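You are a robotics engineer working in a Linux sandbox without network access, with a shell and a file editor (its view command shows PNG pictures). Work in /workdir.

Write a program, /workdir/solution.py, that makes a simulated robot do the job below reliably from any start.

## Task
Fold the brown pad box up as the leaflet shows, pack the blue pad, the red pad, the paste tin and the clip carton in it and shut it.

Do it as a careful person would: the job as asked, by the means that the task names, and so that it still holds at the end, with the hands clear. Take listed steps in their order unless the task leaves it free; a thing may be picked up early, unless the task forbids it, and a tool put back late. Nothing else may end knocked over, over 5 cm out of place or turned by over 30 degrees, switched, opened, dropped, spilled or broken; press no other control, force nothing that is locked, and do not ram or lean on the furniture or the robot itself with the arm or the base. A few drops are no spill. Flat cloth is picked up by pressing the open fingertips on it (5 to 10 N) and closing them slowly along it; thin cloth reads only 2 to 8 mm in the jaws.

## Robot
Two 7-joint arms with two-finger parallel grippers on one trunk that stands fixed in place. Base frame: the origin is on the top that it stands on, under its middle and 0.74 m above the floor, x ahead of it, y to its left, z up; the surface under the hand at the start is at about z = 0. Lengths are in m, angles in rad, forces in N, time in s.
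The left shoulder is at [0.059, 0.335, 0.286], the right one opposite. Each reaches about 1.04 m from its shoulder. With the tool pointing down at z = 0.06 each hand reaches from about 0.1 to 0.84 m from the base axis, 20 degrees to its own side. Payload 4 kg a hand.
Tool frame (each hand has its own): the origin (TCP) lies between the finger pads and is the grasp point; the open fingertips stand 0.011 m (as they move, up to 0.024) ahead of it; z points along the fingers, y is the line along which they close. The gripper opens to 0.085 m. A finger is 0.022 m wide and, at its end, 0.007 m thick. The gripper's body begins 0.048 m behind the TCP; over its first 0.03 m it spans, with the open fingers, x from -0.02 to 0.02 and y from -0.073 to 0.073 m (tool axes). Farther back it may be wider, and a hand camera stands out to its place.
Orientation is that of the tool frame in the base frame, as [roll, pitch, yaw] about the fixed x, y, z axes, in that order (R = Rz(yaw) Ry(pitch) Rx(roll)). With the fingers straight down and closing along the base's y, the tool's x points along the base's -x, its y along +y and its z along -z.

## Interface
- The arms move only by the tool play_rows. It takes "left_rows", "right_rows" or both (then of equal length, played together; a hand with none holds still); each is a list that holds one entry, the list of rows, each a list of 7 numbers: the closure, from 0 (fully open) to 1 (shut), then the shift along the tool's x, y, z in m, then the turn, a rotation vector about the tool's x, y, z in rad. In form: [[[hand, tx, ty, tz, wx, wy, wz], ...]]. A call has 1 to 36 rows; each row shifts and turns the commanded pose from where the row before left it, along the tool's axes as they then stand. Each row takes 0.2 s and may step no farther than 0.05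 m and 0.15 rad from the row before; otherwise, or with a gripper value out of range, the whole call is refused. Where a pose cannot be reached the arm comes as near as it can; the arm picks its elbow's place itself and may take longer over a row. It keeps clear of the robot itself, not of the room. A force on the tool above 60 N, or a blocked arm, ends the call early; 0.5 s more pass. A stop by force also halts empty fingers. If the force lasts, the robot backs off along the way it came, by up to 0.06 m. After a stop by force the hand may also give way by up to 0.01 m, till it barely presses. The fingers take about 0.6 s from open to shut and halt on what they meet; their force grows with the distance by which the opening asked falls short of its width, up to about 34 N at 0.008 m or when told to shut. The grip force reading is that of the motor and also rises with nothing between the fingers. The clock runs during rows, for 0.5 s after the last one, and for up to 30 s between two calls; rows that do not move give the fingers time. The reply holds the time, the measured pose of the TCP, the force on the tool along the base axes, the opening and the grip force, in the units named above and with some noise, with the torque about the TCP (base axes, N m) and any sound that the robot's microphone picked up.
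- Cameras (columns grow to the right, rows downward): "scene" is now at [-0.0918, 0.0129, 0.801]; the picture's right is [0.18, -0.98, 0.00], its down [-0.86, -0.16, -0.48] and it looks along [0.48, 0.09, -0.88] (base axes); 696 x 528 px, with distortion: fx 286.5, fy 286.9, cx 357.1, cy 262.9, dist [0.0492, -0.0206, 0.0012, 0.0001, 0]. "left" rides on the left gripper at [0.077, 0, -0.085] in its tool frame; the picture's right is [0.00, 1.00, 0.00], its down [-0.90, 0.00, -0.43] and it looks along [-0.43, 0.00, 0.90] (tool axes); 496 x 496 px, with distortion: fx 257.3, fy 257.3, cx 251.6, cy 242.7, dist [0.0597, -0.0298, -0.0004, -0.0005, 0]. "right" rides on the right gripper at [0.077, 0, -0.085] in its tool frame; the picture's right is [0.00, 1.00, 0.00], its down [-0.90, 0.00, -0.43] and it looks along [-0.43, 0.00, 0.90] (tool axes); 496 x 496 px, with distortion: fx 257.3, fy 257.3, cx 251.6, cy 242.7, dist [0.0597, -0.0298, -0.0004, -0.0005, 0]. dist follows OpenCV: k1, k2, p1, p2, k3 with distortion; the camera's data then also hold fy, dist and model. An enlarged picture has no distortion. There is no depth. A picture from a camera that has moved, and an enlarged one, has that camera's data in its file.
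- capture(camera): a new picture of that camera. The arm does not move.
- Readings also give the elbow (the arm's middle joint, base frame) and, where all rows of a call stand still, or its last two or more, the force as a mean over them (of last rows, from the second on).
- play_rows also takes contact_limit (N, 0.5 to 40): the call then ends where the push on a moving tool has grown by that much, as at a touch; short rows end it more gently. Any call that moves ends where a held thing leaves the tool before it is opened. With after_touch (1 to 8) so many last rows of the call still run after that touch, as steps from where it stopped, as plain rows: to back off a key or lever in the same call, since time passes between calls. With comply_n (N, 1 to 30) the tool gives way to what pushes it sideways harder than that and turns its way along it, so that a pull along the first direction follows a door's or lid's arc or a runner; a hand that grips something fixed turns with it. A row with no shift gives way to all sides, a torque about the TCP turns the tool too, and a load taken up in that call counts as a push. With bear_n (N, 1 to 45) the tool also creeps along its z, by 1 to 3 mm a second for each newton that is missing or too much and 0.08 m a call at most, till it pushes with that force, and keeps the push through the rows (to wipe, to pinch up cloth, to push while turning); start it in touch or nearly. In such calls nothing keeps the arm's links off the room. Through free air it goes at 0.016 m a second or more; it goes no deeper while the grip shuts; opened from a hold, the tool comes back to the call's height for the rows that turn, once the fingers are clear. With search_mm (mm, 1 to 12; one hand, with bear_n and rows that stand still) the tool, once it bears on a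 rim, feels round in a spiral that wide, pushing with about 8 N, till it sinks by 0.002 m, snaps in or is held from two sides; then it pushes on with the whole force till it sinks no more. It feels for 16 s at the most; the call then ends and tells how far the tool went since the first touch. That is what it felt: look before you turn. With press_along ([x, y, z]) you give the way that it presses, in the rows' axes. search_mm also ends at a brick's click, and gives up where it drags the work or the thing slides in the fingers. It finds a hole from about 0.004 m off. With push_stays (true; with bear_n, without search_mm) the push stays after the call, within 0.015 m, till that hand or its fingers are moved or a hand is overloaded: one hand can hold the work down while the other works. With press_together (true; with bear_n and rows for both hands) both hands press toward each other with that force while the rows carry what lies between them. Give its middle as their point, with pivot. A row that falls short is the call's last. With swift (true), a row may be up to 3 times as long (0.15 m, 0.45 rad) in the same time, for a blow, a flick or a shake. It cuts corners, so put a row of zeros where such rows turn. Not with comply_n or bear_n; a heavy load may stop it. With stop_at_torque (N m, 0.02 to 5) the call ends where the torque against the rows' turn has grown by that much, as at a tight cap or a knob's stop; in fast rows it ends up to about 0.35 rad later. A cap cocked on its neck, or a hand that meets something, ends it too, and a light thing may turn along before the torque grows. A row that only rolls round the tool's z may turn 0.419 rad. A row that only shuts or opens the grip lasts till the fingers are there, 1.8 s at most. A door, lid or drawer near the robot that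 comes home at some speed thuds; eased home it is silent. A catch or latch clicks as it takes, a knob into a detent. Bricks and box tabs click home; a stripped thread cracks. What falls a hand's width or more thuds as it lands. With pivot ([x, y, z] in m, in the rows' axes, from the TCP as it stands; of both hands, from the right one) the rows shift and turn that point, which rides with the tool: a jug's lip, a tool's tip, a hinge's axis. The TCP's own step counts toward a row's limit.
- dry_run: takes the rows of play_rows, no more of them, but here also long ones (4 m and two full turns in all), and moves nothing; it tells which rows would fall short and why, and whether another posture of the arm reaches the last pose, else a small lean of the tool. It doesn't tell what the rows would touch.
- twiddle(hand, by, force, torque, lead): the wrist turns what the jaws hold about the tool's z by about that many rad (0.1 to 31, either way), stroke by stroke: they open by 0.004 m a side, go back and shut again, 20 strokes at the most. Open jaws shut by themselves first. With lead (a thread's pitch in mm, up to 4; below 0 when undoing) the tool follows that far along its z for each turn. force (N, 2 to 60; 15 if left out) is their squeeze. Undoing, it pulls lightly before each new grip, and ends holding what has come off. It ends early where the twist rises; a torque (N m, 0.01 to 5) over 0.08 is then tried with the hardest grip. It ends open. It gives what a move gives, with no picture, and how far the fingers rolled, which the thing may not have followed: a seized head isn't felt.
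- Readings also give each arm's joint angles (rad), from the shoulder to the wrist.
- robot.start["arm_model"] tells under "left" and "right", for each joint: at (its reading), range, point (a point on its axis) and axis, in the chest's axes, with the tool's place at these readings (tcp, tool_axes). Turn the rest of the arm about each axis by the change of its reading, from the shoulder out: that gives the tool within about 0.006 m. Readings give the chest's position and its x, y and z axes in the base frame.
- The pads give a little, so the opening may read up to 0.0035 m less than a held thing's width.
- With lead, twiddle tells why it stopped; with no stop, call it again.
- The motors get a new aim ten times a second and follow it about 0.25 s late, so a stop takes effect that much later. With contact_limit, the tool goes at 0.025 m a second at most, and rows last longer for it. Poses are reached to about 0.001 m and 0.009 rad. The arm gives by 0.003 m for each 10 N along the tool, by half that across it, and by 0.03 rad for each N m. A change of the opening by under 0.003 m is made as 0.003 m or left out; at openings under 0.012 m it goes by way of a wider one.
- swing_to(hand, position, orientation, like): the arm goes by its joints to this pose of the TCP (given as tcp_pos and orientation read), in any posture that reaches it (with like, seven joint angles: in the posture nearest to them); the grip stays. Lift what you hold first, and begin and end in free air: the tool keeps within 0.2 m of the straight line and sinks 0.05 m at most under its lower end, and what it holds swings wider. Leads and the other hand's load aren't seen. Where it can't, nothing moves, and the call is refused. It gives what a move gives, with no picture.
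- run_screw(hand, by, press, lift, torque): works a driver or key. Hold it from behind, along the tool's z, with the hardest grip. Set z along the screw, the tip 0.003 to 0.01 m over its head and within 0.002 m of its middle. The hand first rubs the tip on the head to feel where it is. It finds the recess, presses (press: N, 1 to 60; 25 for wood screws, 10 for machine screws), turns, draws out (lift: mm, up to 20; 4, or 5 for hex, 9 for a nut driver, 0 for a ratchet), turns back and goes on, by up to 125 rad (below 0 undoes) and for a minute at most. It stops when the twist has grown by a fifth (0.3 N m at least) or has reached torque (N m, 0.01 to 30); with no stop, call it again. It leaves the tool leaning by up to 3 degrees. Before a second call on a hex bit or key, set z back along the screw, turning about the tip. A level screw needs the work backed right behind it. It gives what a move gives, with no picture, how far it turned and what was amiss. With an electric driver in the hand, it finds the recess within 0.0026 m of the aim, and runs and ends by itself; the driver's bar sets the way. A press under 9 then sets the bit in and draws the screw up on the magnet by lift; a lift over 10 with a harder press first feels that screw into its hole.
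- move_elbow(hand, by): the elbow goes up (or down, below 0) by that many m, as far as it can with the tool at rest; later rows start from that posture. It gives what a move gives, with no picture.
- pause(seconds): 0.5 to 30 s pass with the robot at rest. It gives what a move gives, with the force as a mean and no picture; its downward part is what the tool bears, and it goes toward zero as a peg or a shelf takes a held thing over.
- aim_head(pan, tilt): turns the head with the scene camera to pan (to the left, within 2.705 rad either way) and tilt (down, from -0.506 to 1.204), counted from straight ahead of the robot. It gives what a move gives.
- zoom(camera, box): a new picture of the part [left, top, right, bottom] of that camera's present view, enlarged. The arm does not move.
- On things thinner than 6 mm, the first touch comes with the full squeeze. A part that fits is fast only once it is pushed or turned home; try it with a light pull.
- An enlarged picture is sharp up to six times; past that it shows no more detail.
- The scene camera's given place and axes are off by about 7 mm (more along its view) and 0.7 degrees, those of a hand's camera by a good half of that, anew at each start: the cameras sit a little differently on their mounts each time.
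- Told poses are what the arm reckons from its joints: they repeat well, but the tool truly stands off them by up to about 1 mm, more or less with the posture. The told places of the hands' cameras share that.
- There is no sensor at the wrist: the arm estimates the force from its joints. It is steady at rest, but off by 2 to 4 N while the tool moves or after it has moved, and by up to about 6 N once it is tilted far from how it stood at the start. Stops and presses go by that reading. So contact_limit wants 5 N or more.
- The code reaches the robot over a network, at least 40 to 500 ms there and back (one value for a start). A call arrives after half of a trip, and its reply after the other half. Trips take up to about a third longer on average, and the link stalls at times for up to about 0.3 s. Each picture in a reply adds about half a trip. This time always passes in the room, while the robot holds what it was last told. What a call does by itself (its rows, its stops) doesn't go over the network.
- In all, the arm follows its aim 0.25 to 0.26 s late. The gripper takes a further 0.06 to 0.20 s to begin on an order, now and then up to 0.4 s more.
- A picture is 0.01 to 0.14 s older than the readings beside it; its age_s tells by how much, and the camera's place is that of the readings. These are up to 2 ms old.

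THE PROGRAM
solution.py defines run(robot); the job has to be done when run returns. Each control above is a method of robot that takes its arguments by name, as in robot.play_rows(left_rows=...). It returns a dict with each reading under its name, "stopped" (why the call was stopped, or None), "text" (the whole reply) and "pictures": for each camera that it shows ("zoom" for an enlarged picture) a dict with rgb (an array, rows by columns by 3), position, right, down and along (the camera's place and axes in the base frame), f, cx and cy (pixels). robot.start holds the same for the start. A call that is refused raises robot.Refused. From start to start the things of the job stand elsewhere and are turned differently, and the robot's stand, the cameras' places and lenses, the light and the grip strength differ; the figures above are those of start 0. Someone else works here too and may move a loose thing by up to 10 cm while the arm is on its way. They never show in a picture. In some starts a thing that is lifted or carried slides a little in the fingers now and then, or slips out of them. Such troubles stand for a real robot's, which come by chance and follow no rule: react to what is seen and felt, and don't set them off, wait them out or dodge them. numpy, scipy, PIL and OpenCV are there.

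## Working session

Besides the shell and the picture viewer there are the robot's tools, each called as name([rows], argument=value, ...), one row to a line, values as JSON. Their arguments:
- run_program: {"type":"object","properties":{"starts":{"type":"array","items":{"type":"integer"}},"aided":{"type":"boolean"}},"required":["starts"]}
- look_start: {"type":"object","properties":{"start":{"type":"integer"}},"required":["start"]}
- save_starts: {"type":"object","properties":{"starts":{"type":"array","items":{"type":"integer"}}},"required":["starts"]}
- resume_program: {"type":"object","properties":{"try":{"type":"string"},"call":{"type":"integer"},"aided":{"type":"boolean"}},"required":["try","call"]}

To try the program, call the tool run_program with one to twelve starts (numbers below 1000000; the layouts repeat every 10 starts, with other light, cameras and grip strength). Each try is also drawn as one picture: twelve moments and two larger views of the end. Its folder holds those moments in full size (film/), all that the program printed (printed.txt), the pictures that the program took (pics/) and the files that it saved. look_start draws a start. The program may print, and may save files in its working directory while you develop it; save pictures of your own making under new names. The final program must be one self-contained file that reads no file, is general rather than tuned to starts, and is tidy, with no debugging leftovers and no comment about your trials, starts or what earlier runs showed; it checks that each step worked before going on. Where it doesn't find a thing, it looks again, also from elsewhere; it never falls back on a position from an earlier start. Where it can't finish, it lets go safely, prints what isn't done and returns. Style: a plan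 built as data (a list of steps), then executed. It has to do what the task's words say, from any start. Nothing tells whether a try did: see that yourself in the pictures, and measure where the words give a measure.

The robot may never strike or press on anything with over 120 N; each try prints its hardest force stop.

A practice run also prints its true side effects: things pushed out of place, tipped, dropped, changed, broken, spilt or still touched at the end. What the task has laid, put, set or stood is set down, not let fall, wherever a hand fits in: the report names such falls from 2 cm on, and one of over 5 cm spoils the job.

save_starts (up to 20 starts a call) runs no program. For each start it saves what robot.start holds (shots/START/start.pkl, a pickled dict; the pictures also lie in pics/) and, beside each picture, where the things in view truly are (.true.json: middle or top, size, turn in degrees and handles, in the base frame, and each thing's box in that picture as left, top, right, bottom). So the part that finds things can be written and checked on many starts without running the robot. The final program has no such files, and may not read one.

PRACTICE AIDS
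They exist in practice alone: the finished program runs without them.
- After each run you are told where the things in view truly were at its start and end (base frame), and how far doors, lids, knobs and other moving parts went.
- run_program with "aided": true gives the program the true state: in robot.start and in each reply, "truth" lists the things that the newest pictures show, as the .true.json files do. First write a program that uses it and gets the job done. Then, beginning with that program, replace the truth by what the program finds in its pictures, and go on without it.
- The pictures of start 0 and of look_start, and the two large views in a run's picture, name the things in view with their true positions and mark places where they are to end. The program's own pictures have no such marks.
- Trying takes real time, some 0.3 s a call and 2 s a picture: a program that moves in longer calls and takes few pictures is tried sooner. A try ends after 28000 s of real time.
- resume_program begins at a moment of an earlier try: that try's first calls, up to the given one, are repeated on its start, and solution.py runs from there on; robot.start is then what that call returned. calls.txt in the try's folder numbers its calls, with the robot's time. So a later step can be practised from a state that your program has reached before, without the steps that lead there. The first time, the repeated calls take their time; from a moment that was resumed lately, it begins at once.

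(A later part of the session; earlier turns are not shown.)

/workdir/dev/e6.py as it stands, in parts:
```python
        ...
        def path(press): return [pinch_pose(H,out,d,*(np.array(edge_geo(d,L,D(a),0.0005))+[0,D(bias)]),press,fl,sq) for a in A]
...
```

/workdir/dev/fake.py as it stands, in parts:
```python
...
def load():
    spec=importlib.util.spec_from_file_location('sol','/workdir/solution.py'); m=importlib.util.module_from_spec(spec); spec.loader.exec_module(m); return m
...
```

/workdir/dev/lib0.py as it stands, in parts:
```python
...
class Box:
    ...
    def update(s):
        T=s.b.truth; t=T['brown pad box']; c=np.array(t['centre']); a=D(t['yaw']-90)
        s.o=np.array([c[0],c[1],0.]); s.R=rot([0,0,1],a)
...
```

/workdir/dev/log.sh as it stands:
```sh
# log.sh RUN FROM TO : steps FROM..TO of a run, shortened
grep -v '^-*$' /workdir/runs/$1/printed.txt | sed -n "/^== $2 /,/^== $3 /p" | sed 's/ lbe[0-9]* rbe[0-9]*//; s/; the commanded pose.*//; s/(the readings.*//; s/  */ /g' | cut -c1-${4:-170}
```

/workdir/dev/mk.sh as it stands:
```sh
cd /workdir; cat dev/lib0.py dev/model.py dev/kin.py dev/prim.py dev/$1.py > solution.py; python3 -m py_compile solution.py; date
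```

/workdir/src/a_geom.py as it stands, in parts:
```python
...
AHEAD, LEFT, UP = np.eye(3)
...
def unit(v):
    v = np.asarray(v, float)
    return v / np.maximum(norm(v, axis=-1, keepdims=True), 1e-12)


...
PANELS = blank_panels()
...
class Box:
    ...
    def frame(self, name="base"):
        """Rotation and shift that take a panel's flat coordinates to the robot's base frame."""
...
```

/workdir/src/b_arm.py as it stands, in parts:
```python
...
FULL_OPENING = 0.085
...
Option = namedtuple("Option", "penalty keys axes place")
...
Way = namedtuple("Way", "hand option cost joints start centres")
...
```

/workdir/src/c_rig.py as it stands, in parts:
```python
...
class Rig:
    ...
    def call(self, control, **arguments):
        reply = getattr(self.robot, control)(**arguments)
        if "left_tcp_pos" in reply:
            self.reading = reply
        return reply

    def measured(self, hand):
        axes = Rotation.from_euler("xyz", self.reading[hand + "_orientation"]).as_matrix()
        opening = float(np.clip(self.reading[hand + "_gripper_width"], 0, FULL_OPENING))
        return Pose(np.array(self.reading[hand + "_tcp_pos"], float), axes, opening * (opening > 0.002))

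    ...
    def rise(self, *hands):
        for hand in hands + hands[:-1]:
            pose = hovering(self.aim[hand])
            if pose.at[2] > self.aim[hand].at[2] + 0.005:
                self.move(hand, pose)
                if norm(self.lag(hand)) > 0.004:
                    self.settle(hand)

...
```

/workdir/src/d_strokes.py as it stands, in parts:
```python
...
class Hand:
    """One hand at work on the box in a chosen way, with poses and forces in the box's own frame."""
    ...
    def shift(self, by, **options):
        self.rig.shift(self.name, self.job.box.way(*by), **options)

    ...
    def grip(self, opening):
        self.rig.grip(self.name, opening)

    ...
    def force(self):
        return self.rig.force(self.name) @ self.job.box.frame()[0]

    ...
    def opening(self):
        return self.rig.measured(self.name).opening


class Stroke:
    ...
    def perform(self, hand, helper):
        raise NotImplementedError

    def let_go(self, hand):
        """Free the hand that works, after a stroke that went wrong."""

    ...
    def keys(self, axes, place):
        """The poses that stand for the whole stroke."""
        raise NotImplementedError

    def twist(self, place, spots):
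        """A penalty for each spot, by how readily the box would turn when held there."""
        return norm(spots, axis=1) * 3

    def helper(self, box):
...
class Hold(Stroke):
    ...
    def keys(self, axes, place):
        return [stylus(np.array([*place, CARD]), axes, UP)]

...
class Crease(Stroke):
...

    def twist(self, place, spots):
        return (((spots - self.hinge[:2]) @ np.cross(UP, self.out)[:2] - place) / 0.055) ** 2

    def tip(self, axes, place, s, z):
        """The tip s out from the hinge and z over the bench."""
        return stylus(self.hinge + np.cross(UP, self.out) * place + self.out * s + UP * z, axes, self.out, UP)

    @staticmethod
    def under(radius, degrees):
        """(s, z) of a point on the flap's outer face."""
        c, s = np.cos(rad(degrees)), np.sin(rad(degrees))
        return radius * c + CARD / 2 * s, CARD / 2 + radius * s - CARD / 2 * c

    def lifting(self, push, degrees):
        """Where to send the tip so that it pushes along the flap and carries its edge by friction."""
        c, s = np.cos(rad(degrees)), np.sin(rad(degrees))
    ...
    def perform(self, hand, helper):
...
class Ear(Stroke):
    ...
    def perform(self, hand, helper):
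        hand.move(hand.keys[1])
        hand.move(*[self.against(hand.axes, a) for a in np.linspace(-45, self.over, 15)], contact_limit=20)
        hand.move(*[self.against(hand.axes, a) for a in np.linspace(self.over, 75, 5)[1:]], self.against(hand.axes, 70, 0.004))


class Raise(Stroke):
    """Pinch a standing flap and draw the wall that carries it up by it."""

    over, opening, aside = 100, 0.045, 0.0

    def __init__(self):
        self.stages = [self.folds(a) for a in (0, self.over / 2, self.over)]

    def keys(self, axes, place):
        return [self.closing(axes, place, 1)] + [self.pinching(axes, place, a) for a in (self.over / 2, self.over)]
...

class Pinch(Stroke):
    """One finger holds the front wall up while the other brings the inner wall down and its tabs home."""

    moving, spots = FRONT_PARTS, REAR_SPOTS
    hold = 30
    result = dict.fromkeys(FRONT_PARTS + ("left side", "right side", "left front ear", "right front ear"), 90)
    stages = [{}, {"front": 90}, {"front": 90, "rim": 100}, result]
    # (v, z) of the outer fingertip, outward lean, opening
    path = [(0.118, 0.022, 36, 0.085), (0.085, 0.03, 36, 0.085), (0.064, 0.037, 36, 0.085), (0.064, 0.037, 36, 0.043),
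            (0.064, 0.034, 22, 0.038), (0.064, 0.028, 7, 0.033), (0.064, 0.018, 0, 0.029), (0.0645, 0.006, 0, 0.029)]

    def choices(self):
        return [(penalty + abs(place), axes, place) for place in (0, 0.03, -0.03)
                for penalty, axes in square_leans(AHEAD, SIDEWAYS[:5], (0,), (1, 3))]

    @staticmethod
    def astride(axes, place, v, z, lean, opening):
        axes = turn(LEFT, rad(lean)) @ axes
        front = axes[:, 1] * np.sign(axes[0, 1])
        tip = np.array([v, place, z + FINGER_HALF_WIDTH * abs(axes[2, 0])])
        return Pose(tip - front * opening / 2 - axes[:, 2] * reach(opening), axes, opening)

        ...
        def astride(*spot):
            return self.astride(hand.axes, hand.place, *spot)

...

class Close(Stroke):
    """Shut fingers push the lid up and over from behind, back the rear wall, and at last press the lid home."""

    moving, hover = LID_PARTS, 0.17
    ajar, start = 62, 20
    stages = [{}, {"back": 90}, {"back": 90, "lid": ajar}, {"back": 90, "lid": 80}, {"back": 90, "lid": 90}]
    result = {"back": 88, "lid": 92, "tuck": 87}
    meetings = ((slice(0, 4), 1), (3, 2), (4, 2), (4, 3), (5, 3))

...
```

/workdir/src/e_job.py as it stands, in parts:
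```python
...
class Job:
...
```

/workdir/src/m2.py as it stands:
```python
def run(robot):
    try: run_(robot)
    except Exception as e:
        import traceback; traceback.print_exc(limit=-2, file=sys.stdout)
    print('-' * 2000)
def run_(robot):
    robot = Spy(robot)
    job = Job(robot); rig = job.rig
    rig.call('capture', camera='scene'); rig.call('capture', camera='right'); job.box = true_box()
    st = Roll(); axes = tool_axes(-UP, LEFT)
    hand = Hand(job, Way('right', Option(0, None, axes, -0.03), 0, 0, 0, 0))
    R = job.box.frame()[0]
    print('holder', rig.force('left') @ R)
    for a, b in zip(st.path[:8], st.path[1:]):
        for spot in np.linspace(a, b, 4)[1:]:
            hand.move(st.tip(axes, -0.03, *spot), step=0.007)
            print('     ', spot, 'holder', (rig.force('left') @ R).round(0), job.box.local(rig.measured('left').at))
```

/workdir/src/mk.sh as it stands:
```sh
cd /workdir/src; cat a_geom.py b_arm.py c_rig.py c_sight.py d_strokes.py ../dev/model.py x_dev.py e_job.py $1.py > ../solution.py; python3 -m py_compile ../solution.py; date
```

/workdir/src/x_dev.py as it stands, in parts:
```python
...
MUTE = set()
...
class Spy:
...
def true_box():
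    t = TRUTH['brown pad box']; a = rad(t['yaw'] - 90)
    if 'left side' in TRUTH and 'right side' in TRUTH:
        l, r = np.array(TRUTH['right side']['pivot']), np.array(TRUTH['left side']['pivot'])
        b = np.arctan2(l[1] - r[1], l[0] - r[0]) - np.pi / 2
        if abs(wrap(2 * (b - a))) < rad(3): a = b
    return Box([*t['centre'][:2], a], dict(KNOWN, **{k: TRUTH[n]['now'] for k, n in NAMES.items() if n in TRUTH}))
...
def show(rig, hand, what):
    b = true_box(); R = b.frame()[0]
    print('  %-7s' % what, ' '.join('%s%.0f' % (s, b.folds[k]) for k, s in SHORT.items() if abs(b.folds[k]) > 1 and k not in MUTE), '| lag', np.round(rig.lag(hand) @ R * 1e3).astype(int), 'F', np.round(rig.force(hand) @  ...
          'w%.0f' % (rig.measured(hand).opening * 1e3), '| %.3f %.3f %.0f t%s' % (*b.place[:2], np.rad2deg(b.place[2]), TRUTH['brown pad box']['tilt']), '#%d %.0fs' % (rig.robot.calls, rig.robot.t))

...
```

```bash
cd /workdir; sh dev/log.sh 052_start15 14 18 | sed 's/B[0-9]* L[-0-9]* T[0-9]*//' | cut -c1-130; echo; sh dev/log.sh 052_start17 9 10 | sed 's/ lfe[0-9]* rfe[0-9]*//' | sed -n '2,3p;8,22p;30,40p' | cut -c1-130; for s in 13 15 16 17; do echo $s; grep -B12 AGAIN runs/052_start$s/printed.txt | grep "^==" ; grep -c "refused\|out of reach" runs/052_start$s/printed.txt; grep "passed its" runs/052_start$s/printed.txt | cut -c1-100; done
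```

```text
== 14 pack the blue pad #592
 left 1.4
 grip B26 T47 | lag [0 0 0] F [-1 -1 0] w45 | -0.150 -0.256 -30 t0 #603 856s
 STOP stopped in row 20 (left hand): the held thing left the tool
 over B26 T47 | lag [0 0 0] F [ 1 1 -1] w0 | -0.150 -0.256 -30 t0 #607 866s
 down B26 T47 | lag [0 0 0] F [ 1 -2 0] w0 | -0.150 -0.256 -30 t0 #611 868s
blue pad [0.129 0.189 0.009] 47.0 0
== 15 pack the red pad #616
 left 0.5
 grip B26 T47 | lag [0 0 0] F [ 0 -1 0] w45 | -0.150 -0.256 -30 t0 #625 885s
 over B26 T47 | lag [0 0 0] F [ 2 -1 -2] w45 | -0.150 -0.256 -30 t0 #628 892s
 down B26 T47 | lag [0 0 0] F [ 1 0 -1] w45 | -0.150 -0.256 -30 t0 #632 895s
red pad [-0.027 0.054 0.012] 60.0 0
== 16 pack the paste tin #637
 left 0.5
 grip B26 T47 | lag [ 0 0 -1] F [ 1 -1 0] w44 | -0.150 -0.256 -30 t0 #646 914s
 STOP stopped in row 13 (left hand): the held thing left the tool
 over B26 T47 | lag [-1 0 0] F [ 2 -1 -1] w0 | -0.150 -0.256 -30 t0 #650 921s
 down B26 T47 | lag [-1 0 0] F [ 1 -1 -1] w0 | -0.150 -0.256 -30 t0 #654 924s
paste tin [0.166 0.253 0.011] 81.0 0
== 17 pack the clip carton #659
 left 1.4
 grip B26 T47 | lag [0 0 0] F [ 0 -1 0] w70 | -0.150 -0.256 -30 t0 #669 942s
 over B26 T47 | lag [ 0 0 -1] F [ 0 0 -1] w70 | -0.150 -0.256 -30 t0 #672 952s
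 down B26 T47 | lag [1 0 0] F [ 0 -1 2] w70 | -0.150 -0.256 -30 t0 #676 954s
clip carton [ 0.023 -0.035 0.014] 60.0 0
== 18 shut the lid #681

 costs ['1.3', '1.3', '1.5']
 right z[ 0. 0.26 -0.97] x[-0. -1. -0.3] 0 c0.4 left z[ 0.18 -0.18 -0.97] x[-0.7 0.7 -0.3] (-0.045, 0.03) c0.7
 perf1396 F90 R54 I16 B1 lS81 rS83 | lag [ 1 -1 -1] F [ 3 4 -1] w44 | -0.204 -0.306 -91 t0 #463 701s
 perf1396 F91 R67 I19 B1 lS85 rS83 | lag [ 1 -1 1] F [3 3 2] w39 | -0.204 -0.306 -91 t0 #464 702s
 perf1396 F91 R89 I24 B1 lS89 rS89 | lag [1 0 1] F [0 1 5] w34 | -0.204 -0.306 -90 t0 #465 705s
 STOP stopped in row 6 (right hand): the held thing left the tool
 perf1396 F91 R98 I37 lS91 rS91 | lag [0 0 0] F [-1 2 2] w31 | -0.204 -0.306 -90 t0 #466 707s
 perf1396 F91 R99 I50 lS91 rS91 | lag [ 1 -1 2] F [ 0 -1 8] w30 | -0.204 -0.306 -90 t0 #467 709s
 perf1397 F88 R97 I61 lS91 rS91 | lag [-1 -1 1] F [-5 0 7] w24 | -0.204 -0.311 -90 t0 #468 711s
 perf1403 F88 R96 I62 lS91 rS91 | lag [ 2 -1 1] F [4 1 2] w23 | -0.205 -0.308 -90 t0 #470 713s
 perf1403 F88 R96 I62 lS91 rS91 | lag [ 2 -1 1] F [1 0 4] w23 | -0.205 -0.307 -90 t0 #471 714s
 perf1403 F88 R96 I62 lS90 rS90 | lag [ 2 -1 3] F [ 3 2 10] w23 | -0.205 -0.307 -90 t0 #472 716s
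 perf1403 F88 R96 I63 lS90 rS90 | lag [ 2 -1 3] F [0 0 7] w22 | -0.205 -0.307 -90 t0 #473 718s
 perf1403 F88 R95 I63 lS90 rS90 | lag [ 1 -2 3] F [1 1 7] w22 | -0.205 -0.307 -90 t0 #474 719s
 perf1403 F88 R95 I64 lS90 rS90 | lag [ 1 -2 3] F [ 2 0 11] w22 | -0.205 -0.307 -90 t0 #475 720s
 REST F51 R58 I36 lS84 rS84 | lag [ 1 0 -1] F [ 0 0 -1] w85 | -0.205 -0.307 -90 t0 #481 725s
 AGAIN
 perf1396 F91 R53 I36 B1 lS82 rS84 | lag [ 1 -1 0] F [6 1 3] w40 | -0.206 -0.308 -90 t0 #504 760s
 perf1396 F91 R65 I51 B1 lS86 rS86 | lag [ 1 -1 2] F [2 1 6] w35 | -0.206 -0.308 -90 t0 #505 762s
 perf1396 F91 R89 I49 lS89 rS89 | lag [2 0 2] F [4 2 7] w31 | -0.206 -0.308 -90 t0 #506 764s
 perf1396 F90 R97 I52 lS90 rS90 | lag [ 2 -1 2] F [3 3 8] w30 | -0.206 -0.308 -90 t0 #507 766s
 perf1397 F88 R95 I64 lS90 rS90 | lag [-4 -1 2] F [-7 2 5] w23 | -0.206 -0.309 -90 t0 #508 768s
 perf1403 F88 R95 I64 lS90 rS90 | lag [ 3 -1 2] F [6 1 4] w22 | -0.206 -0.310 -90 t0 #510 770s
 perf1403 F88 R94 I64 lS90 rS90 | lag [ 3 -1 2] F [ 5 -1 6] w22 | -0.206 -0.310 -90 t0 #511 772s
 perf1403 F89 R93 I66 lS90 rS90 | lag [3 0 2] F [7 0 6] w23 | -0.206 -0.310 -90 t0 #512 773s
 perf1403 F88 R93 I66 lS90 rS90 | lag [ 3 -1 2] F [7 2 5] w22 | -0.206 -0.310 -90 t0 #513 774s
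 perf1403 F88 R93 I66 lS90 rS90 | lag [ 3 -1 2] F [6 2 6] w21 | -0.206 -0.310 -90 t0 #514 776s
 perf1403 F89 R91 I68 lS89 rS89 | lag [ 2 -1 2] F [ 6 -2 8] w23 | -0.206 -0.310 -90 t0 #515 777s
13
== 8 roll the front wall over the ears #409
2
15
13
16
6
   STOP stopped in row 8 (left hand): the force on the tool passed its limit at 60 N (the readings a
17
11
```

```bash
cd /workdir; for s in 13 15 16; do echo $s; sh dev/log.sh 052_start$s 9 10 | sed 's/ lfe[0-9]* rfe[0-9]*//; s/ lS[0-9]* rS[0-9]*//' | (sed -n '3p;12,40p') | cut -c1-105 | grep -v "STOP\|^=="; done; sh dev/log.sh 052_start17 9 10 | grep "^ [lr]" | cut -c1-120; sh dev/log.sh 052_start13 8 9 | sed 's/ lfe[0-9]* rfe[0-9]*//' | cut -c1-105 | head -14; grep -B3 -A3 "passed its" runs/052_start16/printed.txt | cut -c1-150
```

```text
13
 right z[ 0. 0.26 -0.97] x[-0. -1. -0.3] 0 c0.5 left z[ 0.18 -0.18 -0.97] x[-0.7 0.7 -0.3] (-0.045, 0.03)
 perf1396 F88 R97 I47 | lag [ 0 -1 1] F [3 1 5] w29 | -0.205 -0.279 -89 t0 #485 734s
 perf1396 F88 R98 I56 | lag [0 0 1] F [-1 -3 7] w29 | -0.205 -0.279 -89 t0 #486 736s
 perf1397 F88 R95 I64 | lag [-1 0 0] F [-3 0 3] w24 | -0.205 -0.289 -89 t0 #487 739s
 perf1403 F88 R94 I65 | lag [2 0 0] F [ 5 -2 1] w23 | -0.205 -0.285 -89 t0 #489 741s
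 perf1403 F88 R94 I66 | lag [1 0 0] F [ 4 -4 2] w23 | -0.205 -0.284 -89 t0 #490 743s
 perf1403 F88 R93 I66 | lag [1 0 2] F [ 8 -1 8] w23 | -0.205 -0.284 -89 t0 #491 744s
 perf1403 F88 R92 I67 | lag [1 0 2] F [ 4 -2 5] w22 | -0.205 -0.284 -89 t0 #492 746s
 perf1403 F88 R92 I68 | lag [ 1 -1 2] F [ 2 -2 7] w21 | -0.205 -0.284 -89 t0 #493 747s
 perf1403 F89 R91 I69 | lag [1 0 4] F [ 4 0 12] w22 | -0.205 -0.284 -89 t0 #494 749s
 REST F51 R59 I40 | lag [ 0 0 -1] F [ 3 -1 0] w85 | -0.205 -0.284 -89 t0 #500 754s
 AGAIN
 costs ['1.5', '1.5', '1.6']
 right z[ 0. 0.26 -0.97] x[-0. -1. -0.3] 0 c0.6 left z[ 0.18 -0.18 -0.97] x[-0.7 0.7 -0.3] (-0.02, 0.06) 
 sett1085 F51 R59 I40 | lag [ 0 0 -1] F [1 0 2] w0 | -0.205 -0.284 -89 t0 #509 765s
 perf1394 F51 R59 I40 | lag [-1 0 0] F [2 0 2] w85 | -0.205 -0.285 -89 t0 #516 771s
 perf1396 F57 R59 I40 | lag [0 0 0] F [ 5 -2 1] w85 | -0.206 -0.286 -89 t0 #517 773s
 perf1396 F90 R55 I39 | lag [ 2 0 -1] F [ 8 -4 -2] w85 | -0.206 -0.286 -89 t0 #518 775s
 perf1396 F90 R55 I39 | lag [ 0 -1 1] F [ 4 -2 2] w44 | -0.206 -0.285 -90 t0 #519 777s
 perf1396 F89 R55 I39 | lag [1 0 1] F [ 7 -2 3] w39 | -0.206 -0.285 -90 t0 #520 779s
 perf1396 F85 R75 I47 | lag [0 0 0] F [ 4 -2 2] w34 | -0.206 -0.281 -90 t0 #521 782s
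 perf1396 F88 R90 I56 | lag [ 0 -1 0] F [0 0 3] w29 | -0.206 -0.282 -90 t0 #522 783s
 perf1396 F88 R93 I59 | lag [ 0 0 -1] F [ 1 -1 0] w29 | -0.206 -0.283 -89 t0 #523 785s
 perf1397 F88 R84 I81 | lag [0 0 0] F [ 0 0 -1] w20 | -0.207 -0.290 -89 t0 #524 788s
 perf1403 F89 R77 I91 | lag [ 2 -1 -1] F [ 7 -3 -2] w18 | -0.206 -0.286 -89 t0 #526 790s
 perf1403 F89 R73 I99 | lag [ 1 0 -1] F [ 4 -4 -2] w15 | -0.206 -0.285 -90 t0 #527 792s
 perf1403 F89 R73 I99 | lag [0 0 0] F [3 1 1] w15 | -0.206 -0.285 -90 t0 #528 793s
 perf1403 F89 R71 I102 | lag [ 1 -1 -1] F [ 3 -2 1] w14 | -0.206 -0.286 -90 t1 #529 794s
 perf1403 F89 R71 I100 | lag [ 0 -1 0] F [-2 -1 0] w16 | -0.206 -0.287 -89 t2 #530 796s
15
 right z[ 0. 0.26 -0.97] x[-0. -1. -0.3] 0 c0.4 left z[ 0.18 -0.18 -0.97] x[-0.7 0.7 -0.3] (-0.045, 0.03)
 perf1396 F91 R99 I48 | lag [1 0 3] F [ 4 2 10] w31 | -0.204 -0.285 -90 t0 #443 645s
 perf1397 F88 R83 I82 | lag [-2 0 2] F [-2 1 7] w20 | -0.204 -0.285 -90 t0 #444 648s
 perf1403 F89 R74 I96 | lag [4 0 1] F [10 2 4] w16 | -0.204 -0.285 -90 t0 #446 651s
 perf1403 F89 R71 I103 | lag [2 0 2] F [5 2 7] w14 | -0.204 -0.285 -90 t0 #447 652s
 perf1403 F90 R70 I104 | lag [2 0 2] F [7 0 6] w13 | -0.204 -0.285 -90 t0 #448 654s
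 perf1403 F89 R70 I105 | lag [1 0 1] F [1 3 2] w14 | -0.204 -0.285 -90 t0 #449 656s
 perf1403 F89 R68 I102 | lag [0 0 1] F [-1 0 7] w16 | -0.204 -0.285 -90 t0 #450 658s
 perf1403 F90 R72 I108 | lag [4 0 1] F [13 1 4] w9 | -0.204 -0.285 -90 t0 #451 659s
 >> heard: click, click
 REST F89 R81 I98 | lag [ 0 1 -1] F [0 2 1] w36 | -0.203 -0.284 -90 t0 #457 664s
16
 right z[ 0. 0. -1.] x[-0. -1. 0.] -0.03 c0.1 left z[ 0.18 -0.18 -0.97] x[-0.7 0.7 -0.3] (-0.02, 0.03) c0
 perf1396 F88 R97 I45 | lag [1 0 1] F [-1 -1 4] w29 | 0.392 -0.200 -42 t0 #361 487s
 perf1396 F88 R98 I54 | lag [0 0 1] F [-2 0 4] w29 | 0.392 -0.200 -42 t0 #362 489s
 perf1397 F88 R96 I63 | lag [-2 0 0] F [-4 -1 1] w24 | 0.396 -0.204 -42 t0 #363 492s
 perf1403 F88 R95 I64 | lag [ 2 -1 0] F [ 2 -3 2] w23 | 0.394 -0.203 -43 t0 #365 494s
 perf1403 F88 R94 I65 | lag [ 1 -1 0] F [ 3 -3 0] w22 | 0.394 -0.202 -43 t0 #366 495s
 perf1403 F88 R94 I65 | lag [2 0 4] F [ 4 -5 9] w22 | 0.394 -0.202 -43 t0 #367 497s
 perf1403 F88 R93 I66 | lag [1 0 3] F [ 1 -3 7] w21 | 0.394 -0.202 -43 t0 #368 498s
 perf1403 F88 R93 I67 | lag [1 0 3] F [-1 -3 7] w21 | 0.394 -0.202 -43 t0 #369 500s
 perf1403 F89 R92 I68 | lag [1 0 4] F [ 1 -5 12] w22 | 0.394 -0.202 -43 t0 #370 502s
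 REST F50 R55 I39 | lag [1 0 0] F [-1 -1 -2] w85 | 0.394 -0.202 -43 t0 #376 506s
 AGAIN
 costs ['1.0', '1.2', '1.3']
 right z[ 0. 0. -1.] x[-0. -1. 0.] -0.03 c0.4 left z[-0. -0.26 -0.97] x[ 0. 1. -0.3] (-0.045, 0.03) c0.4
 sett1085 F50 R55 I39 | lag [ 0 1 -1] F [2 0 1] w0 | 0.394 -0.202 -43 t0 #384 518s
 perf1394 F50 R55 I39 | lag [0 0 0] F [ 0 -2 -1] w85 | 0.394 -0.203 -43 t0 #390 523s
 perf1396 F56 R55 I39 | lag [1 0 0] F [ 3 1 -2] w85 | 0.394 -0.203 -43 t0 #391 524s
 perf1396 F89 R53 I39 | lag [ 1 0 -1] F [ 6 -2 -4] w85 | 0.394 -0.203 -43 t0 #392 526s
 perf1396 F90 R53 I39 | lag [1 0 0] F [ 1 -1 1] w44 | 0.394 -0.203 -43 t0 #393 528s
 perf1396 F89 R53 I39 | lag [1 0 1] F [ 5 -1 0] w39 | 0.394 -0.203 -43 t0 #394 530s
 perf1396 F91 R69 I48 | lag [1 0 1] F [3 1 3] w34 | 0.394 -0.203 -43 t0 #395 532s
 perf1396 F90 R87 I52 | lag [2 0 2] F [ 2 -1 4] w30 | 0.394 -0.203 -43 t0 #396 534s
 perf1396 F88 R94 I57 | lag [ 0 -1 0] F [-1 -3 2] w30 | 0.392 -0.202 -43 t0 #398 537s
 perf1397 F88 R85 I79 | lag [ 0 -1 0] F [-5 -1 2] w21 | 0.396 -0.206 -43 t1 #399 540s
 perf1403 F89 R77 I91 | lag [ 3 -1 0] F [ 1 -3 -4] w18 | 0.394 -0.204 -43 t1 #401 542s
 perf1403 F89 R74 I97 | lag [ 1 -1 0] F [ 1 -2 -2] w16 | 0.394 -0.204 -43 t1 #402 543s
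 perf1403 F89 R73 I98 | lag [1 0 1] F [ 1 -2 2] w16 | 0.394 -0.203 -43 t0 #403 545s
 perf1403 F89 R72 I100 | lag [1 0 1] F [-2 -2 -3] w14 | 0.395 -0.204 -43 t0 #404 547s
 perf1403 F89 R72 I100 | lag [1 0 1] F [ 0 -2 -2] w16 | 0.395 -0.205 -43 t2 #405 548s
 right z[ 0. 0.26 -0.97] x[-0. -1. -0.3] 0 c0.4 left z[ 0.18 -0.18 -0.97] x[-0.7 0.7 -0.3] (-0.045, 0.03) c0.7
 right z[ 0. 0.26 -0.97] x[-0. -1. -0.3] 0 c0.6 left z[ 0.18 -0.18 -0.97] x[-0.7 0.7 -0.3] (-0.045, 0.03) c0.8
 right z[ 0. 0.26 -0.97] x[0. 1. 0.3] -0.03 c0.9 left z[-0. -0.26 -0.97] x[ 0. 1. -0.3] (-0.045, 0.03) c0.5
 right z[ 0. 0. -1.] x[-0. -1. 0.] -0.03 c1.1 left z[-0. -0.26 -0.97] x[ 0. 1. -0.3] (-0.02, 0.03) c0.6
 refused swing_to it found no way there; nothing moved
 room [0.017 0.008] [ 1.632 0.908 -0.421 1.079 0.089 1.112 -1.918] [ 1.427 1.175 -1.163 0.969 0.813 1.318 -2.255]
 refused swing_to it found no way there; nothing moved
 room [0.022 0.008] [ 1.531 1.042 -0.787 1.021 0.443 1.215 -2.082] [ 1.427 1.175 -1.163 0.969 0.813 1.318 -2.255]
 refused swing_to it found no way there; nothing moved
 room [0.022 0.008] [ 1.531 1.042 -0.787 1.021 0.443 1.215 -2.082] [ 1.427 1.175 -1.163 0.969 0.813 1.318 -2.255]
 refused swing_to it found no way there; nothing moved
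 room [0.016 0.008] [ 1.496 1.084 -0.908 1. 0.565 1.244 -2.142] [ 1.427 1.175 -1.163 0.969 0.813 1.318 -2.255]
 refused swing_to it found no way there; nothing moved
 room [0.016 0.008] [ 1.496 1.084 -0.908 1. 0.565 1.244 -2.142] [ 1.427 1.175 -1.163 0.969 0.813 1.318 -2.255]
 refused swing_to it found no way there; nothing moved
 room [0.012 0.008] [ 1.457 1.136 -1.059 0.991 0.716 1.283 -2.215] [ 1.427 1.175 -1.163 0.969 0.813 1.318 -2.255]
 right z[ 0. 0.26 -0.97] x[0. 1. 0.3] 0 c0.9 left z[ 0.18 -0.18 -0.97] x[-0.7 0.7 -0.3] (-0.02, 0.06) c0.7
 raise Failed("the card does not stay as it should")
== 8 roll the front wall over the ears #409
 costs ['1.0', '1.1', '1.1']
 right z[ 0. 0.26 -0.97] x[-0. -1. -0.3] 0 c0.3 left z[ 0.26 -0. -0.97] x[-1. 0. -0.3] (-0.02, 0.085) c0.
 sett1085 F45 R45 lS76 rS76 | lag [ 0 0 -1] F [0 1 1] w0 | -0.202 -0.280 -90 t0 #419 636s
 perf1356 F39 R62 I2 lS76 rS76 | lag [0 0 0] F [3 0 2] w0 | -0.203 -0.280 -90 t0 #425 641s
 perf1357 F91 R95 I9 lS92 rS92 | lag [0 0 3] F [ 4 -1 11] w0 | -0.203 -0.281 -90 t0 #426 646s
 perf1359 F91 R91 I26 lS92 rS92 | lag [-1 0 8] F [ 3 -1 26] w0 | -0.203 -0.281 -90 t0 #427 648s
 perf1362 F39 R92 I15 lS84 rS85 | lag [0 0 1] F [ 1 -3 3] w0 | -0.203 -0.281 -90 t0 #428 650s
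 REST F44 R59 I11 lS83 rS84 | lag [0 1 0] F [ 2 -1 -2] w0 | -0.203 -0.280 -90 t0 #433 652s
 AGAIN
 costs ['1.5', '1.5', '1.6']
 right z[ 0. 0.26 -0.97] x[-0. -1. -0.3] 0 c0.6 left z[ 0.18 -0.18 -0.97] x[-0.7 0.7 -0.3] (-0.02, 0.06) 
 swing off like by 0.15 [ 1.407 0.911 -0.902 1.424 -0.552 0.045 0.902] [ 1.406 0.913 -0.903 1.427 -0.704 
 sett1085 F44 R59 I11 lS83 rS84 | lag [ 0 -1 -1] F [ 2 -1 1] w0 | -0.203 -0.280 -90 t0 #449 687s
   refused swing_to it found no way there; nothing moved
    room [0.013 0.002] [ 0.904  0.895  0.044  1.052 -0.037  1.197 -1.714] [ 0.9    0.919  0.     1.001 -0.     1.221 -1.751]
  sett1085 lS86 lfe-33 lbe-33 | lag [0 0 0] F [1 0 1] w0 | 0.379 -0.193 -41 t0 #132 209s
   STOP stopped in row 8 (left hand): the force on the tool passed its limit at 60 N (the readings are from after the stop); the commanded pose is now
  foll1186 lS86 lfe-33 lbe-33 | lag [0 0 0] F [ 1 -2  0] w0 | 0.383 -0.193 -42 t0 #139 216s
  the right hand was stopped
  REST    lS86 lfe-33 lbe-33 | lag [0 0 0] F [0 0 0] w0 | 0.383 -0.193 -42 t0 #144 218s
```

```bash
cd /workdir; sh dev/log.sh 052_start17 9 10 | sed -n '1,5p' | cut -c1-200; sed -n '452,464p' runs/052_start17/calls.txt | tr '\n' ';'; cd src; python3 - <<'EOF'
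s=open('d_strokes.py').read()
a=s.index('class Pinch(Stroke):'); b=s.index('class Close(Stroke):')
t=s[a:b]
t=t.replace("hold = 30","hold = 38").replace("(0.0645, 0.006, 0, 0.029)]","(0.0645, 0.0045, 0, 0.029)]")
i=t.index("    @staticmethod")
t=t[:i]+'''    def twist(self, place, spots):
        return ((spots[:, 1] - place) / (0.06 - spots[:, 0])) ** 2

'''+t[i:]
i=t.index("        hand.move(hand.keys[1])"); j=t.index("    def let_go")
t=t[:i]+'''        hand.move(hand.keys[1])
        hand.move(*[astride(*spot) for a, b in zip(self.path, self.path[1:]) for spot in np.linspace(a, b, 7)[1:]])
        hand.move(*[astride(0.0655, 0.005, 0, opening) for opening in (0.026, 0.023, 0.02)])
        # The tabs rub hard on the base, so the arm helps the jaws by pulling away from the hand that holds.
        home = astride(0.0655, 0.005, 0, 0.01)._replace(opening=0)
        away = unit([0.06 - helper.place[0], hand.place - helper.place[1], 0])
        for pull in (0, 0.008, 0.016, 0.023, 0.029, 0.035):
            hand.move(*[home._replace(at=home.at + away * pull)] * 3, step=0.005)
            if hand.opening() < 0.012 or hand.force() @ away < -36:
                break
        hand.move(home, step=0.005)
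        hand.grip(0.035 if hand.opening() < 0.012 else FULL_OPENING)

'''+t[j:]
open('d_strokes.py','w').write(s[:a]+t+s[b:])
open('m2.py','w').write('''def run(robot):
    try: run_(robot)
    except Exception as e:
        import traceback; traceback.print_exc(limit=-2, file=sys.stdout)
    print('-' * 2000)
def run_(robot):
    robot = Spy(robot)
    job = Job(robot); rig = job.rig
    rig.call('capture', camera='scene'); job.box = true_box(); R = job.box.frame()[0]
    MUTE.update(k for k in PANELS if 'ear' in k or 'side' in k)
    st = Pinch(); axes = R.T @ rig.measured('right').axes
    hand = Hand(job, Way('right', Option(0, [None] + st.keys(axes, 0), axes, 0), 0, 0, 0, 0))
    helper = Hand(job, Way('left', Option(0, None, axes, (-0.045, 0.03)), 0, 0, 0, 0))
    rig.shift('left', -UP * 0.003); print(rig.force('left'))
    move = Hand.move
    def spy(self, *a, **k):
        move(self, *a, **k); print('      holder', (rig.force('left') @ R).round(), rig.reading['right_grip_force'])
    Hand.move = spy
    st.perform(hand, helper); rig.rise('right'); show(rig, 'right', 'rest')
''')
EOF
sh mk.sh m2
```

```text
== 9 press its tabs into the slots #444
 costs ['1.3', '1.3', '1.5']
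 right z[ 0. 0.26 -0.97] x[-0. -1. -0.3] 0 c0.4 left z[ 0.18 -0.18 -0.97] x[-0.7 0.7 -0.3] (-0.045, 0.03) c0.7
 sett1085 F50 R58 I16 lS84 rS83 lfe82 rfe81 | lag [0 0 0] F [-1 0 1] w0 | -0.204 -0.305 -90 t0 #453 690s
 perf1394 F50 R58 I16 lS84 rS83 lfe82 rfe81 | lag [ 0 -1 -1] F [0 1 0] w85 | -0.204 -0.306 -91 t0 #460 695s
452 688.4 s zoom;453 690.0 s play_rows;454 691.2 s play_rows;455 692.2 s play_rows;456 693.0 s play_rows;457 693.8 s play_rows;458 693.9 s capture;459 694.0 s zoom;460 695.2 s play_rows;461 697.0 s play_rows;462 698.8 s play_rows;463 700.6 s play_rows;464 702.4 s play_rows;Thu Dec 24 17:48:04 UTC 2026
```

resume_program(try="052_start17", call=459, aided=true)

```text
start 17: the program ran to its end; ended at 723 s after 15 calls; force stops 0; side effects: pad box back is still touched; picture: runs/053_start17/film.png
truly, at the start (base frame, m): brown pad box middle [0.021, -0.182, 0.002], turned 43.0 degrees; blue pad middle [0.354, -0.043, 0.021], turned 50.0 degrees; brown pad box inside top [0.02, -0.181, 0.003], turned 43.0 degrees; red pad middle [0.297, 0.009, 0.021], turned 45.0 degrees; paste tin middle [0.238, 0.062, 0.023], turned 56.0 degrees; clip carton middle [0.183, 0.113, 0.023], turned 52.0 degrees; pad kit board middle [0.268, 0.035, 0.006], turned 48.0 degrees; brown pad box inner wall middle [0.113, -0.281, 0.002], turned to -0.0 degrees (shut 90.0, open 0.0)
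truly, at the end (base frame, m): brown pad box middle [-0.206, -0.319, 0.002], turned -3.0 degrees; blue pad middle [0.354, -0.043, 0.021], turned 50.0 degrees; brown pad box inside top [-0.206, -0.317, 0.003], turned -3.0 degrees; red pad middle [0.297, 0.009, 0.021], turned 45.0 degrees; paste tin middle [0.238, 0.062, 0.023], turned 56.0 degrees; clip carton middle [0.183, 0.113, 0.023], turned 52.0 degrees; brown pad box back wall middle [-0.202, -0.233, 0.002], turned to 0.0 degrees (shut 90.0, open 0.0); brown pad box right back ear middle [-0.106, -0.26, 0.025], turned to 82.2 degrees (shut 90.0, open 0.0); brown pad box inner wall middle [-0.21, -0.392, 0.056], turned to 28.5 degrees (shut 90.0, open 0.0); brown pad box wall top middle [-0.21, -0.409, 0.038], turned to 58.3 degrees (shut 90.0, open 0.0); brown pad box right side middle [-0.085, -0.325, 0.023], turned to 83.7 degrees (shut 90.0, open 0.0); brown pad box lid middle [-0.199, -0.153, 0.002], turned to 0.0 degrees (shut 90.0, open 0.0); brown pad box front wall middle [-0.21, -0.397, 0.018], turned to 51.2 degrees (shut 90.0, open 0.0); brown pad box left back ear middle [-0.3, -0.252, 0.026], turned to 84.5 degrees (shut 90.0, open 0.0); brown pad box left front ear middle [-0.304, -0.379, 0.026], turned to 82.0 degrees (shut 90.0, open 0.0); brown pad box right front ear middle [-0.115, -0.388, 0.026], turned to 82.1 degrees (shut 90.0, open 0.0)
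truly, parts that move: brown pad box inner wall turns from 90 (shut) to 0 (open) degrees: -0 at the start, -5.1 to 51.5 on the way, 28.5 at the end; brown pad box right side turns from 90 (shut) to 0 (open) degrees: 0 at the start, 0 to 152.9 on the way, 83.7 at the end; brown pad box right back ear turns from 90 (shut) to 0 (open) degrees: 0 at the start, -52.4 to 162.1 on the way, 82.2 at the end; brown pad box right front ear turns from 90 (shut) to 0 (open) degrees: -0 at the start, -48.4 to 146 on the way, 82.1 at the end; brown pad box right lid wing turns from 90 (shut) to 0 (open) degrees: 0 at the start, 0 to 0.3 on the way, 0.2 at the end; brown pad box back wall turns from 90 (shut) to 0 (open) degrees: -0 at the start, -2.8 to 0.3 on the way, 0 at the end; brown pad box left back ear turns from 90 (shut) to 0 (open) degrees: 0 at the start, -44.9 to 160.3 on the way, 84.5 at the end; brown pad box left side turns from 90 (shut) to 0 (open) degrees: 0 at the start, 0 to 151.7 on the way, 83.5 at the end
s
      holder [ 1. -0.  6.] 18.8
  spy2079 F88 R58 I51 B-2 | lag [-7  2  7] F [-12   5  23] w27 | -0.210 -0.334 -91 t1 #11 715s
      holder [ 1. -1.  6.] 19.4
  spy2079 F88 R58 I52 B-3 L1 | lag [-7  2  6] F [-12   5  22] w27 | -0.211 -0.339 -91 t1 #12 717s
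      holder [ 2. -1.  6.] 18.7
  spy2079 F88 R58 I51 | lag [ 5 -4  7] F [10  0 22] w27 | -0.206 -0.319 -93 t0 #13 719s
      holder [-3. -1.  4.] 18.2
  rest    F51 R58 I28 | lag [ 0  0 -1] F [-2  2  0] w85 | -0.206 -0.319 -93 t0 #15 723s
--------------------------------------------------------------------------------------------------------------------------------------------------------------------------------------------------------------------------------------------------------------------------------------------------------------------------------------------------------------------------------------------------------------------------------------------------------------------------------------------------------------------------------------------------------------------------------------------------------------------------------------------------------------------------------------------------------------------------------------------------------------------------------------------------------------------------------------------------------------------------------------------------------------------------------------------------------------------------------------------------------------------------------------------------------------------------------------------------------------------------------------------------------------------------------------------------------------------------------------------------------------------------------------------------------------------------------------------------------------------------------------------------------------------------------------------------------------------------------------------------------------------------------------------------------------------------------------------------------------------------------------------------------------------------------------------------------------------------------------------------------------------------------------------------------------------------------------------------------------------------------------------------------------------------------------------------------------------------------------------------------------------------------------------------------------------------------
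```

```bash
cd /workdir; grep -v '^-*$' runs/053_start17/printed.txt | cut -c1-130
```

```text
[ 4.1 10.5 34.9]
  spy2079 F50 R58 I16 | lag [0 0 0] F [1 1 1] w85 | -0.204 -0.306 -90 t0 #3 697s
      holder [-10.   4.  35.] 0.1
   STOP stopped in row 36 (right hand): the held thing left the tool; the commanded pose is now the measured one
  spy2079 F88 R58 I40 | lag [-2  0  3] F [ 0  0 13] w31 | -0.205 -0.303 -91 t0 #5 707s
      holder [-2.  1.  4.] 3.7
  spy2079 F88 R58 I50 | lag [-5  0  4] F [-7  1 17] w28 | -0.205 -0.303 -91 t0 #6 708s
      holder [0. 1. 4.] 20.2
  spy2079 F88 R58 I50 | lag [-8  0  7] F [-11   1  24] w28 | -0.204 -0.305 -90 t1 #7 710s
      holder [1. 0. 4.] 20.5
  spy2079 F88 R58 I51 | lag [-7  1  7] F [-13   3  23] w28 | -0.204 -0.312 -91 t1 #8 711s
      holder [1. 0. 4.] 20.1
  spy2079 F88 R58 I51 B-1 | lag [-6  1  7] F [-10   5  21] w28 | -0.206 -0.321 -91 t1 #9 712s
      holder [1. 0. 6.] 19.6
  spy2079 F88 R58 I51 B-2 | lag [-6  2  7] F [-12   6  21] w27 | -0.208 -0.328 -91 t1 #10 714s
      holder [ 1. -0.  6.] 18.8
  spy2079 F88 R58 I51 B-2 | lag [-7  2  7] F [-12   5  23] w27 | -0.210 -0.334 -91 t1 #11 715s
      holder [ 1. -1.  6.] 19.4
  spy2079 F88 R58 I52 B-3 L1 | lag [-7  2  6] F [-12   5  22] w27 | -0.211 -0.339 -91 t1 #12 717s
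      holder [ 2. -1.  6.] 18.7
  spy2079 F88 R58 I51 | lag [ 5 -4  7] F [10  0 22] w27 | -0.206 -0.319 -93 t0 #13 719s
      holder [-3. -1.  4.] 18.2
  rest    F51 R58 I28 | lag [ 0  0 -1] F [-2  2  0] w85 | -0.206 -0.319 -93 t0 #15 723s
```

```bash
cd /workdir; cat > dev/t.py <<'EOF'
import pickle,glob
for f in sorted(glob.glob('/workdir/runs/*/snap_*held.pkl')):
    r=pickle.load(open(f,'rb'))['reading']; print(f[14:25],[(r[h+'_gripper_width'],r[h+'_grip_force']) for h in ('left','right')], end=' | ')
print(r.keys())
EOF
python3 dev/t.py; sh dev/log.sh 052_start17 8 9 | sed 's/ lfe[0-9]* rfe[0-9]*//' | cut -c1-105 | head -14;  sh dev/log.sh 052_start15 8 9 | sed 's/ lfe[0-9]* rfe[0-9]*//' | cut -c1-105 | sed -n '3,12p'
```

```text
052_start13 [(0.0448, 23.8), (0.0301, 0.0)] | 052_start13 [(0.0448, 24.0), (0.0301, 0.0)] | 052_start13 [(0.0432, 23.9), (0.0301, 0.1)] | 052_start13 [(0.0704, 23.5), (0.0301, 0.1)] | 052_start15 [(0.0449, 39.0), (0.0408, 0.0)] | 052_start15 [(0.0449, 40.1), (0.0408, 0.1)] | 052_start15 [(0.0439, 39.6), (0.0408, 0.0)] | 052_start15 [(0.0699, 39.6), (0.0408, 0.0)] | 052_start16 [(0.0452, 23.7), (0.0408, 0.1)] | 052_start16 [(0.0537, 0.0), (0.0452, 23.5)] | 052_start16 [(0.0537, 0.0), (0.0439, 23.9)] | 052_start16 [(0.0537, 0.1), (0.07, 23.3)] | dict_keys(['stopped', 't', 'left_tcp_pos', 'left_orientation', 'left_contact_force', 'left_moment', 'left_gripper_width', 'left_grip_force', 'left_joint angles', 'left_elbow', 'right_tcp_pos', 'right_orientation', 'right_contact_force', 'right_moment', 'right_gripper_width', 'right_grip_force', 'right_joint angles', 'right_elbow', "right joints allow a turn about the tool's z of", 'chest position', 'chest axes', 'head pan, tilt', 'stops so far'])
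== 8 roll the front wall over the ears #420
 costs ['1.0', '1.1', '1.1']
 right z[ 0. 0.26 -0.97] x[-0. -1. -0.3] 0 c0.3 left z[ 0.26 -0. -0.97] x[-1. 0. -0.3] (-0.02, 0.085) c0.
 sett1085 F45 R44 lS76 rS76 | lag [ 0 -1 0] F [-1 -1 3] w0 | -0.203 -0.304 -90 t0 #429 661s
 perf1356 F43 R57 I3 lS76 rS76 | lag [1 0 0] F [-1 2 1] w0 | -0.204 -0.305 -90 t0 #436 666s
 perf1357 F92 R64 I25 lS84 rS84 | lag [ 4 0 11] F [ 9 6 33] w0 | -0.204 -0.306 -90 t0 #437 672s
 perf1359 F92 R60 I36 lS85 rS85 | lag [ 2 0 19] F [ 4 8 56] w0 | -0.204 -0.306 -90 t0 #438 673s
 perf1362 F52 R80 I19 lS84 rS84 | lag [2 0 0] F [-2 0 2] w0 | -0.204 -0.306 -90 t0 #439 675s
 REST F50 R58 I16 lS84 rS83 | lag [1 0 0] F [ 0 1 -1] w0 | -0.204 -0.305 -90 t0 #444 678s
== 9 press its tabs into the slots #444
 right z[ 0. 0.26 -0.97] x[-0. -1. -0.3] 0 c0.3 left z[ 0.26 -0. -0.97] x[-1. 0. -0.3] (-0.02, 0.085) c0.
 sett1085 F45 R44 lS76 rS77 | lag [0 0 0] F [ 1 1 -1] w0 | -0.202 -0.283 -90 t0 #406 596s
 perf1356 F24 R74 I4 lS76 rS77 | lag [0 1 0] F [1 2 4] w0 | -0.202 -0.284 -90 t0 #412 601s
 perf1357 F92 R62 I27 lS84 rS84 | lag [ 3 0 12] F [ 8 4 35] w0 | -0.202 -0.284 -90 t0 #413 606s
 perf1359 F92 R58 I39 lS85 rS85 | lag [ 1 0 19] F [ 3 8 56] w0 | -0.202 -0.284 -90 t0 #414 607s
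 perf1362 F52 R78 I22 lS84 rS86 | lag [1 1 0] F [0 0 3] w0 | -0.203 -0.284 -90 t0 #415 610s
 REST F50 R58 I18 lS84 rS86 | lag [0 1 0] F [-1 2 2] w0 | -0.202 -0.283 -90 t0 #420 613s
== 9 press its tabs into the slots #420
```

```bash
cd /workdir; sh dev/log.sh 052_start17 8 9 | cut -c1-75 | sed -n '5,8p';  sh dev/log.sh 052_start15 8 10 | cut -c1-75 | sed -n '6,7p;14,22p'; sh dev/log.sh 052_start16 8 9 | cut -c1-85 | sed -n '3,12p';  sh dev/log.sh 052_start13 8 9 | cut -c1-85 | sed -n '6,7p;12,24p' | grep perf; ls runs/052_start17/*.pkl | sed -n '36,44p'; grep -n "wall top\|front ear" shots/17/pics/000_scene.true.json | head -3
```

```text
 perf1356 F43 R57 I3 lS76 rS76 lfe74 rfe74 | lag [1 0 0] F [-1 2 1] w0 | -0
 perf1357 F92 R64 I25 lS84 rS84 lfe107 rfe107 | lag [ 4 0 11] F [ 9 6 33] w
 perf1359 F92 R60 I36 lS85 rS85 lfe106 rfe106 | lag [ 2 0 19] F [ 4 8 56] w
 perf1362 F52 R80 I19 lS84 rS84 lfe82 rfe82 | lag [2 0 0] F [-2 0 2] w0 | -
 perf1357 F92 R62 I27 lS84 rS84 lfe106 rfe106 | lag [ 3 0 12] F [ 8 4 35] w
 perf1359 F92 R58 I39 lS85 rS85 lfe106 rfe105 | lag [ 1 0 19] F [ 3 8 56] w
 perf1394 F50 R58 I18 lS84 rS86 lfe82 rfe83 | lag [0 0 0] F [2 0 2] w85 | -
 perf1396 F59 R58 I18 lS83 rS86 lfe84 rfe84 | lag [1 0 0] F [4 0 1] w85 | -
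 perf1396 F91 R54 I18 B1 lS82 rS86 lfe98 rfe96 | lag [ 2 0 -1] F [7 0 0] w8
 perf1396 F91 R54 I18 B1 lS82 rS86 lfe98 rfe96 | lag [ 1 -1 0] F [ 5 -1 0] 
 perf1396 F91 R65 I23 B1 lS84 rS86 lfe99 rfe99 | lag [ 2 -1 1] F [4 1 4] w3
 perf1396 F91 R83 I30 B1 lS88 rS88 lfe95 rfe95 | lag [ 2 -1 2] F [5 3 8] w3
 perf1396 F91 R98 I36 B1 lS90 rS90 lfe93 rfe93 | lag [1 0 3] F [ 6 2 11] w3
 perf1396 F91 R99 I48 lS91 rS91 lfe91 rfe91 | lag [1 0 3] F [ 4 2 10] w31 |
 perf1397 F88 R83 I82 lS89 rS90 lfe90 rfe90 | lag [-2 0 2] F [-2 1 7] w20 |
 right z[ 0. 0. -1.] x[-0. -1. 0.] -0.03 c0.1 left z[ 0.18 -0.18 -0.97] x[-0.7 0.7 -0
 sett1085 F45 R41 I5 lS79 rS77 lfe78 rfe75 | lag [0 0 0] F [1 0 1] w0 | 0.390 -0.198 
 perf1356 F41 R54 I8 lS79 rS77 lfe78 rfe75 | lag [ 0 -1 0] F [ 1 -1 -1] w0 | 0.391 -0
 perf1357 F90 R95 I13 lS90 rS90 lfe93 rfe93 | lag [0 0 2] F [ 0 -1 5] w0 | 0.391 -0.1
 perf1359 F90 R99 I27 lS90 rS90 lfe93 rfe92 | lag [-1 0 4] F [-1 -2 11] w0 | 0.391 -0
 perf1359 F90 R99 I51 lS91 rS91 lfe92 rfe92 | lag [-3 0 4] F [-6 0 9] w0 | 0.391 -0.1
 perf1359 F90 R99 I56 lS91 rS91 lfe90 rfe90 | lag [-5 0 4] F [-10 -1 11] w0 | 0.392 -
 perf1362 F52 R73 I31 lS86 rS86 lfe84 rfe84 | lag [1 0 0] F [-1 1 -1] w0 | 0.392 -0.2
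 REST F50 R55 I26 lS86 rS86 lfe84 rfe84 | lag [0 0 0] F [ 0 1 -1] w0 | 0.392 -0.200 -
== 9 press its tabs into the slots #340
 perf1357 F91 R95 I9 lS92 rS92 lfe100 rfe98 | lag [0 0 3] F [ 4 -1 11] w0 | -0.203 -0
 perf1359 F91 R91 I26 lS92 rS92 lfe98 rfe94 | lag [-1 0 8] F [ 3 -1 26] w0 | -0.203 -
 perf1356 F44 R59 I11 lS83 rS84 lfe80 rfe80 | lag [-1 1 0] F [ 3 -2 2] w0 | -0.203 -0
 perf1357 F90 R94 I16 lS90 rS90 lfe94 rfe94 | lag [0 1 1] F [ 3 -2 7] w0 | -0.204 -0.
 perf1359 F91 R99 I28 lS91 rS91 lfe93 rfe93 | lag [-1 0 4] F [ 1 0 11] w0 | -0.204 -0
 perf1359 F91 R99 I52 lS91 rS91 lfe92 rfe92 | lag [-4 -1 4] F [-5 1 11] w0 | -0.204 -
 perf1359 F90 R99 I55 lS91 rS91 lfe91 rfe90 | lag [-6 -1 5] F [-9 3 14] w0 | -0.204 -
 perf1362 F41 R54 I24 lS84 rS85 lfe80 rfe81 | lag [ 1 1 -1] F [ 2 -2 0] w0 | -0.204 -
runs/052_start17/snap_0382_look.pkl
runs/052_start17/snap_0396_look.pkl
runs/052_start17/snap_0403_look.pkl
runs/052_start17/snap_0410_look.pkl
runs/052_start17/snap_0420_look.pkl
runs/052_start17/snap_0428_look.pkl
runs/052_start17/snap_0435_look.pkl
runs/052_start17/snap_0444_look.pkl
runs/052_start17/snap_0452_look.pkl
```

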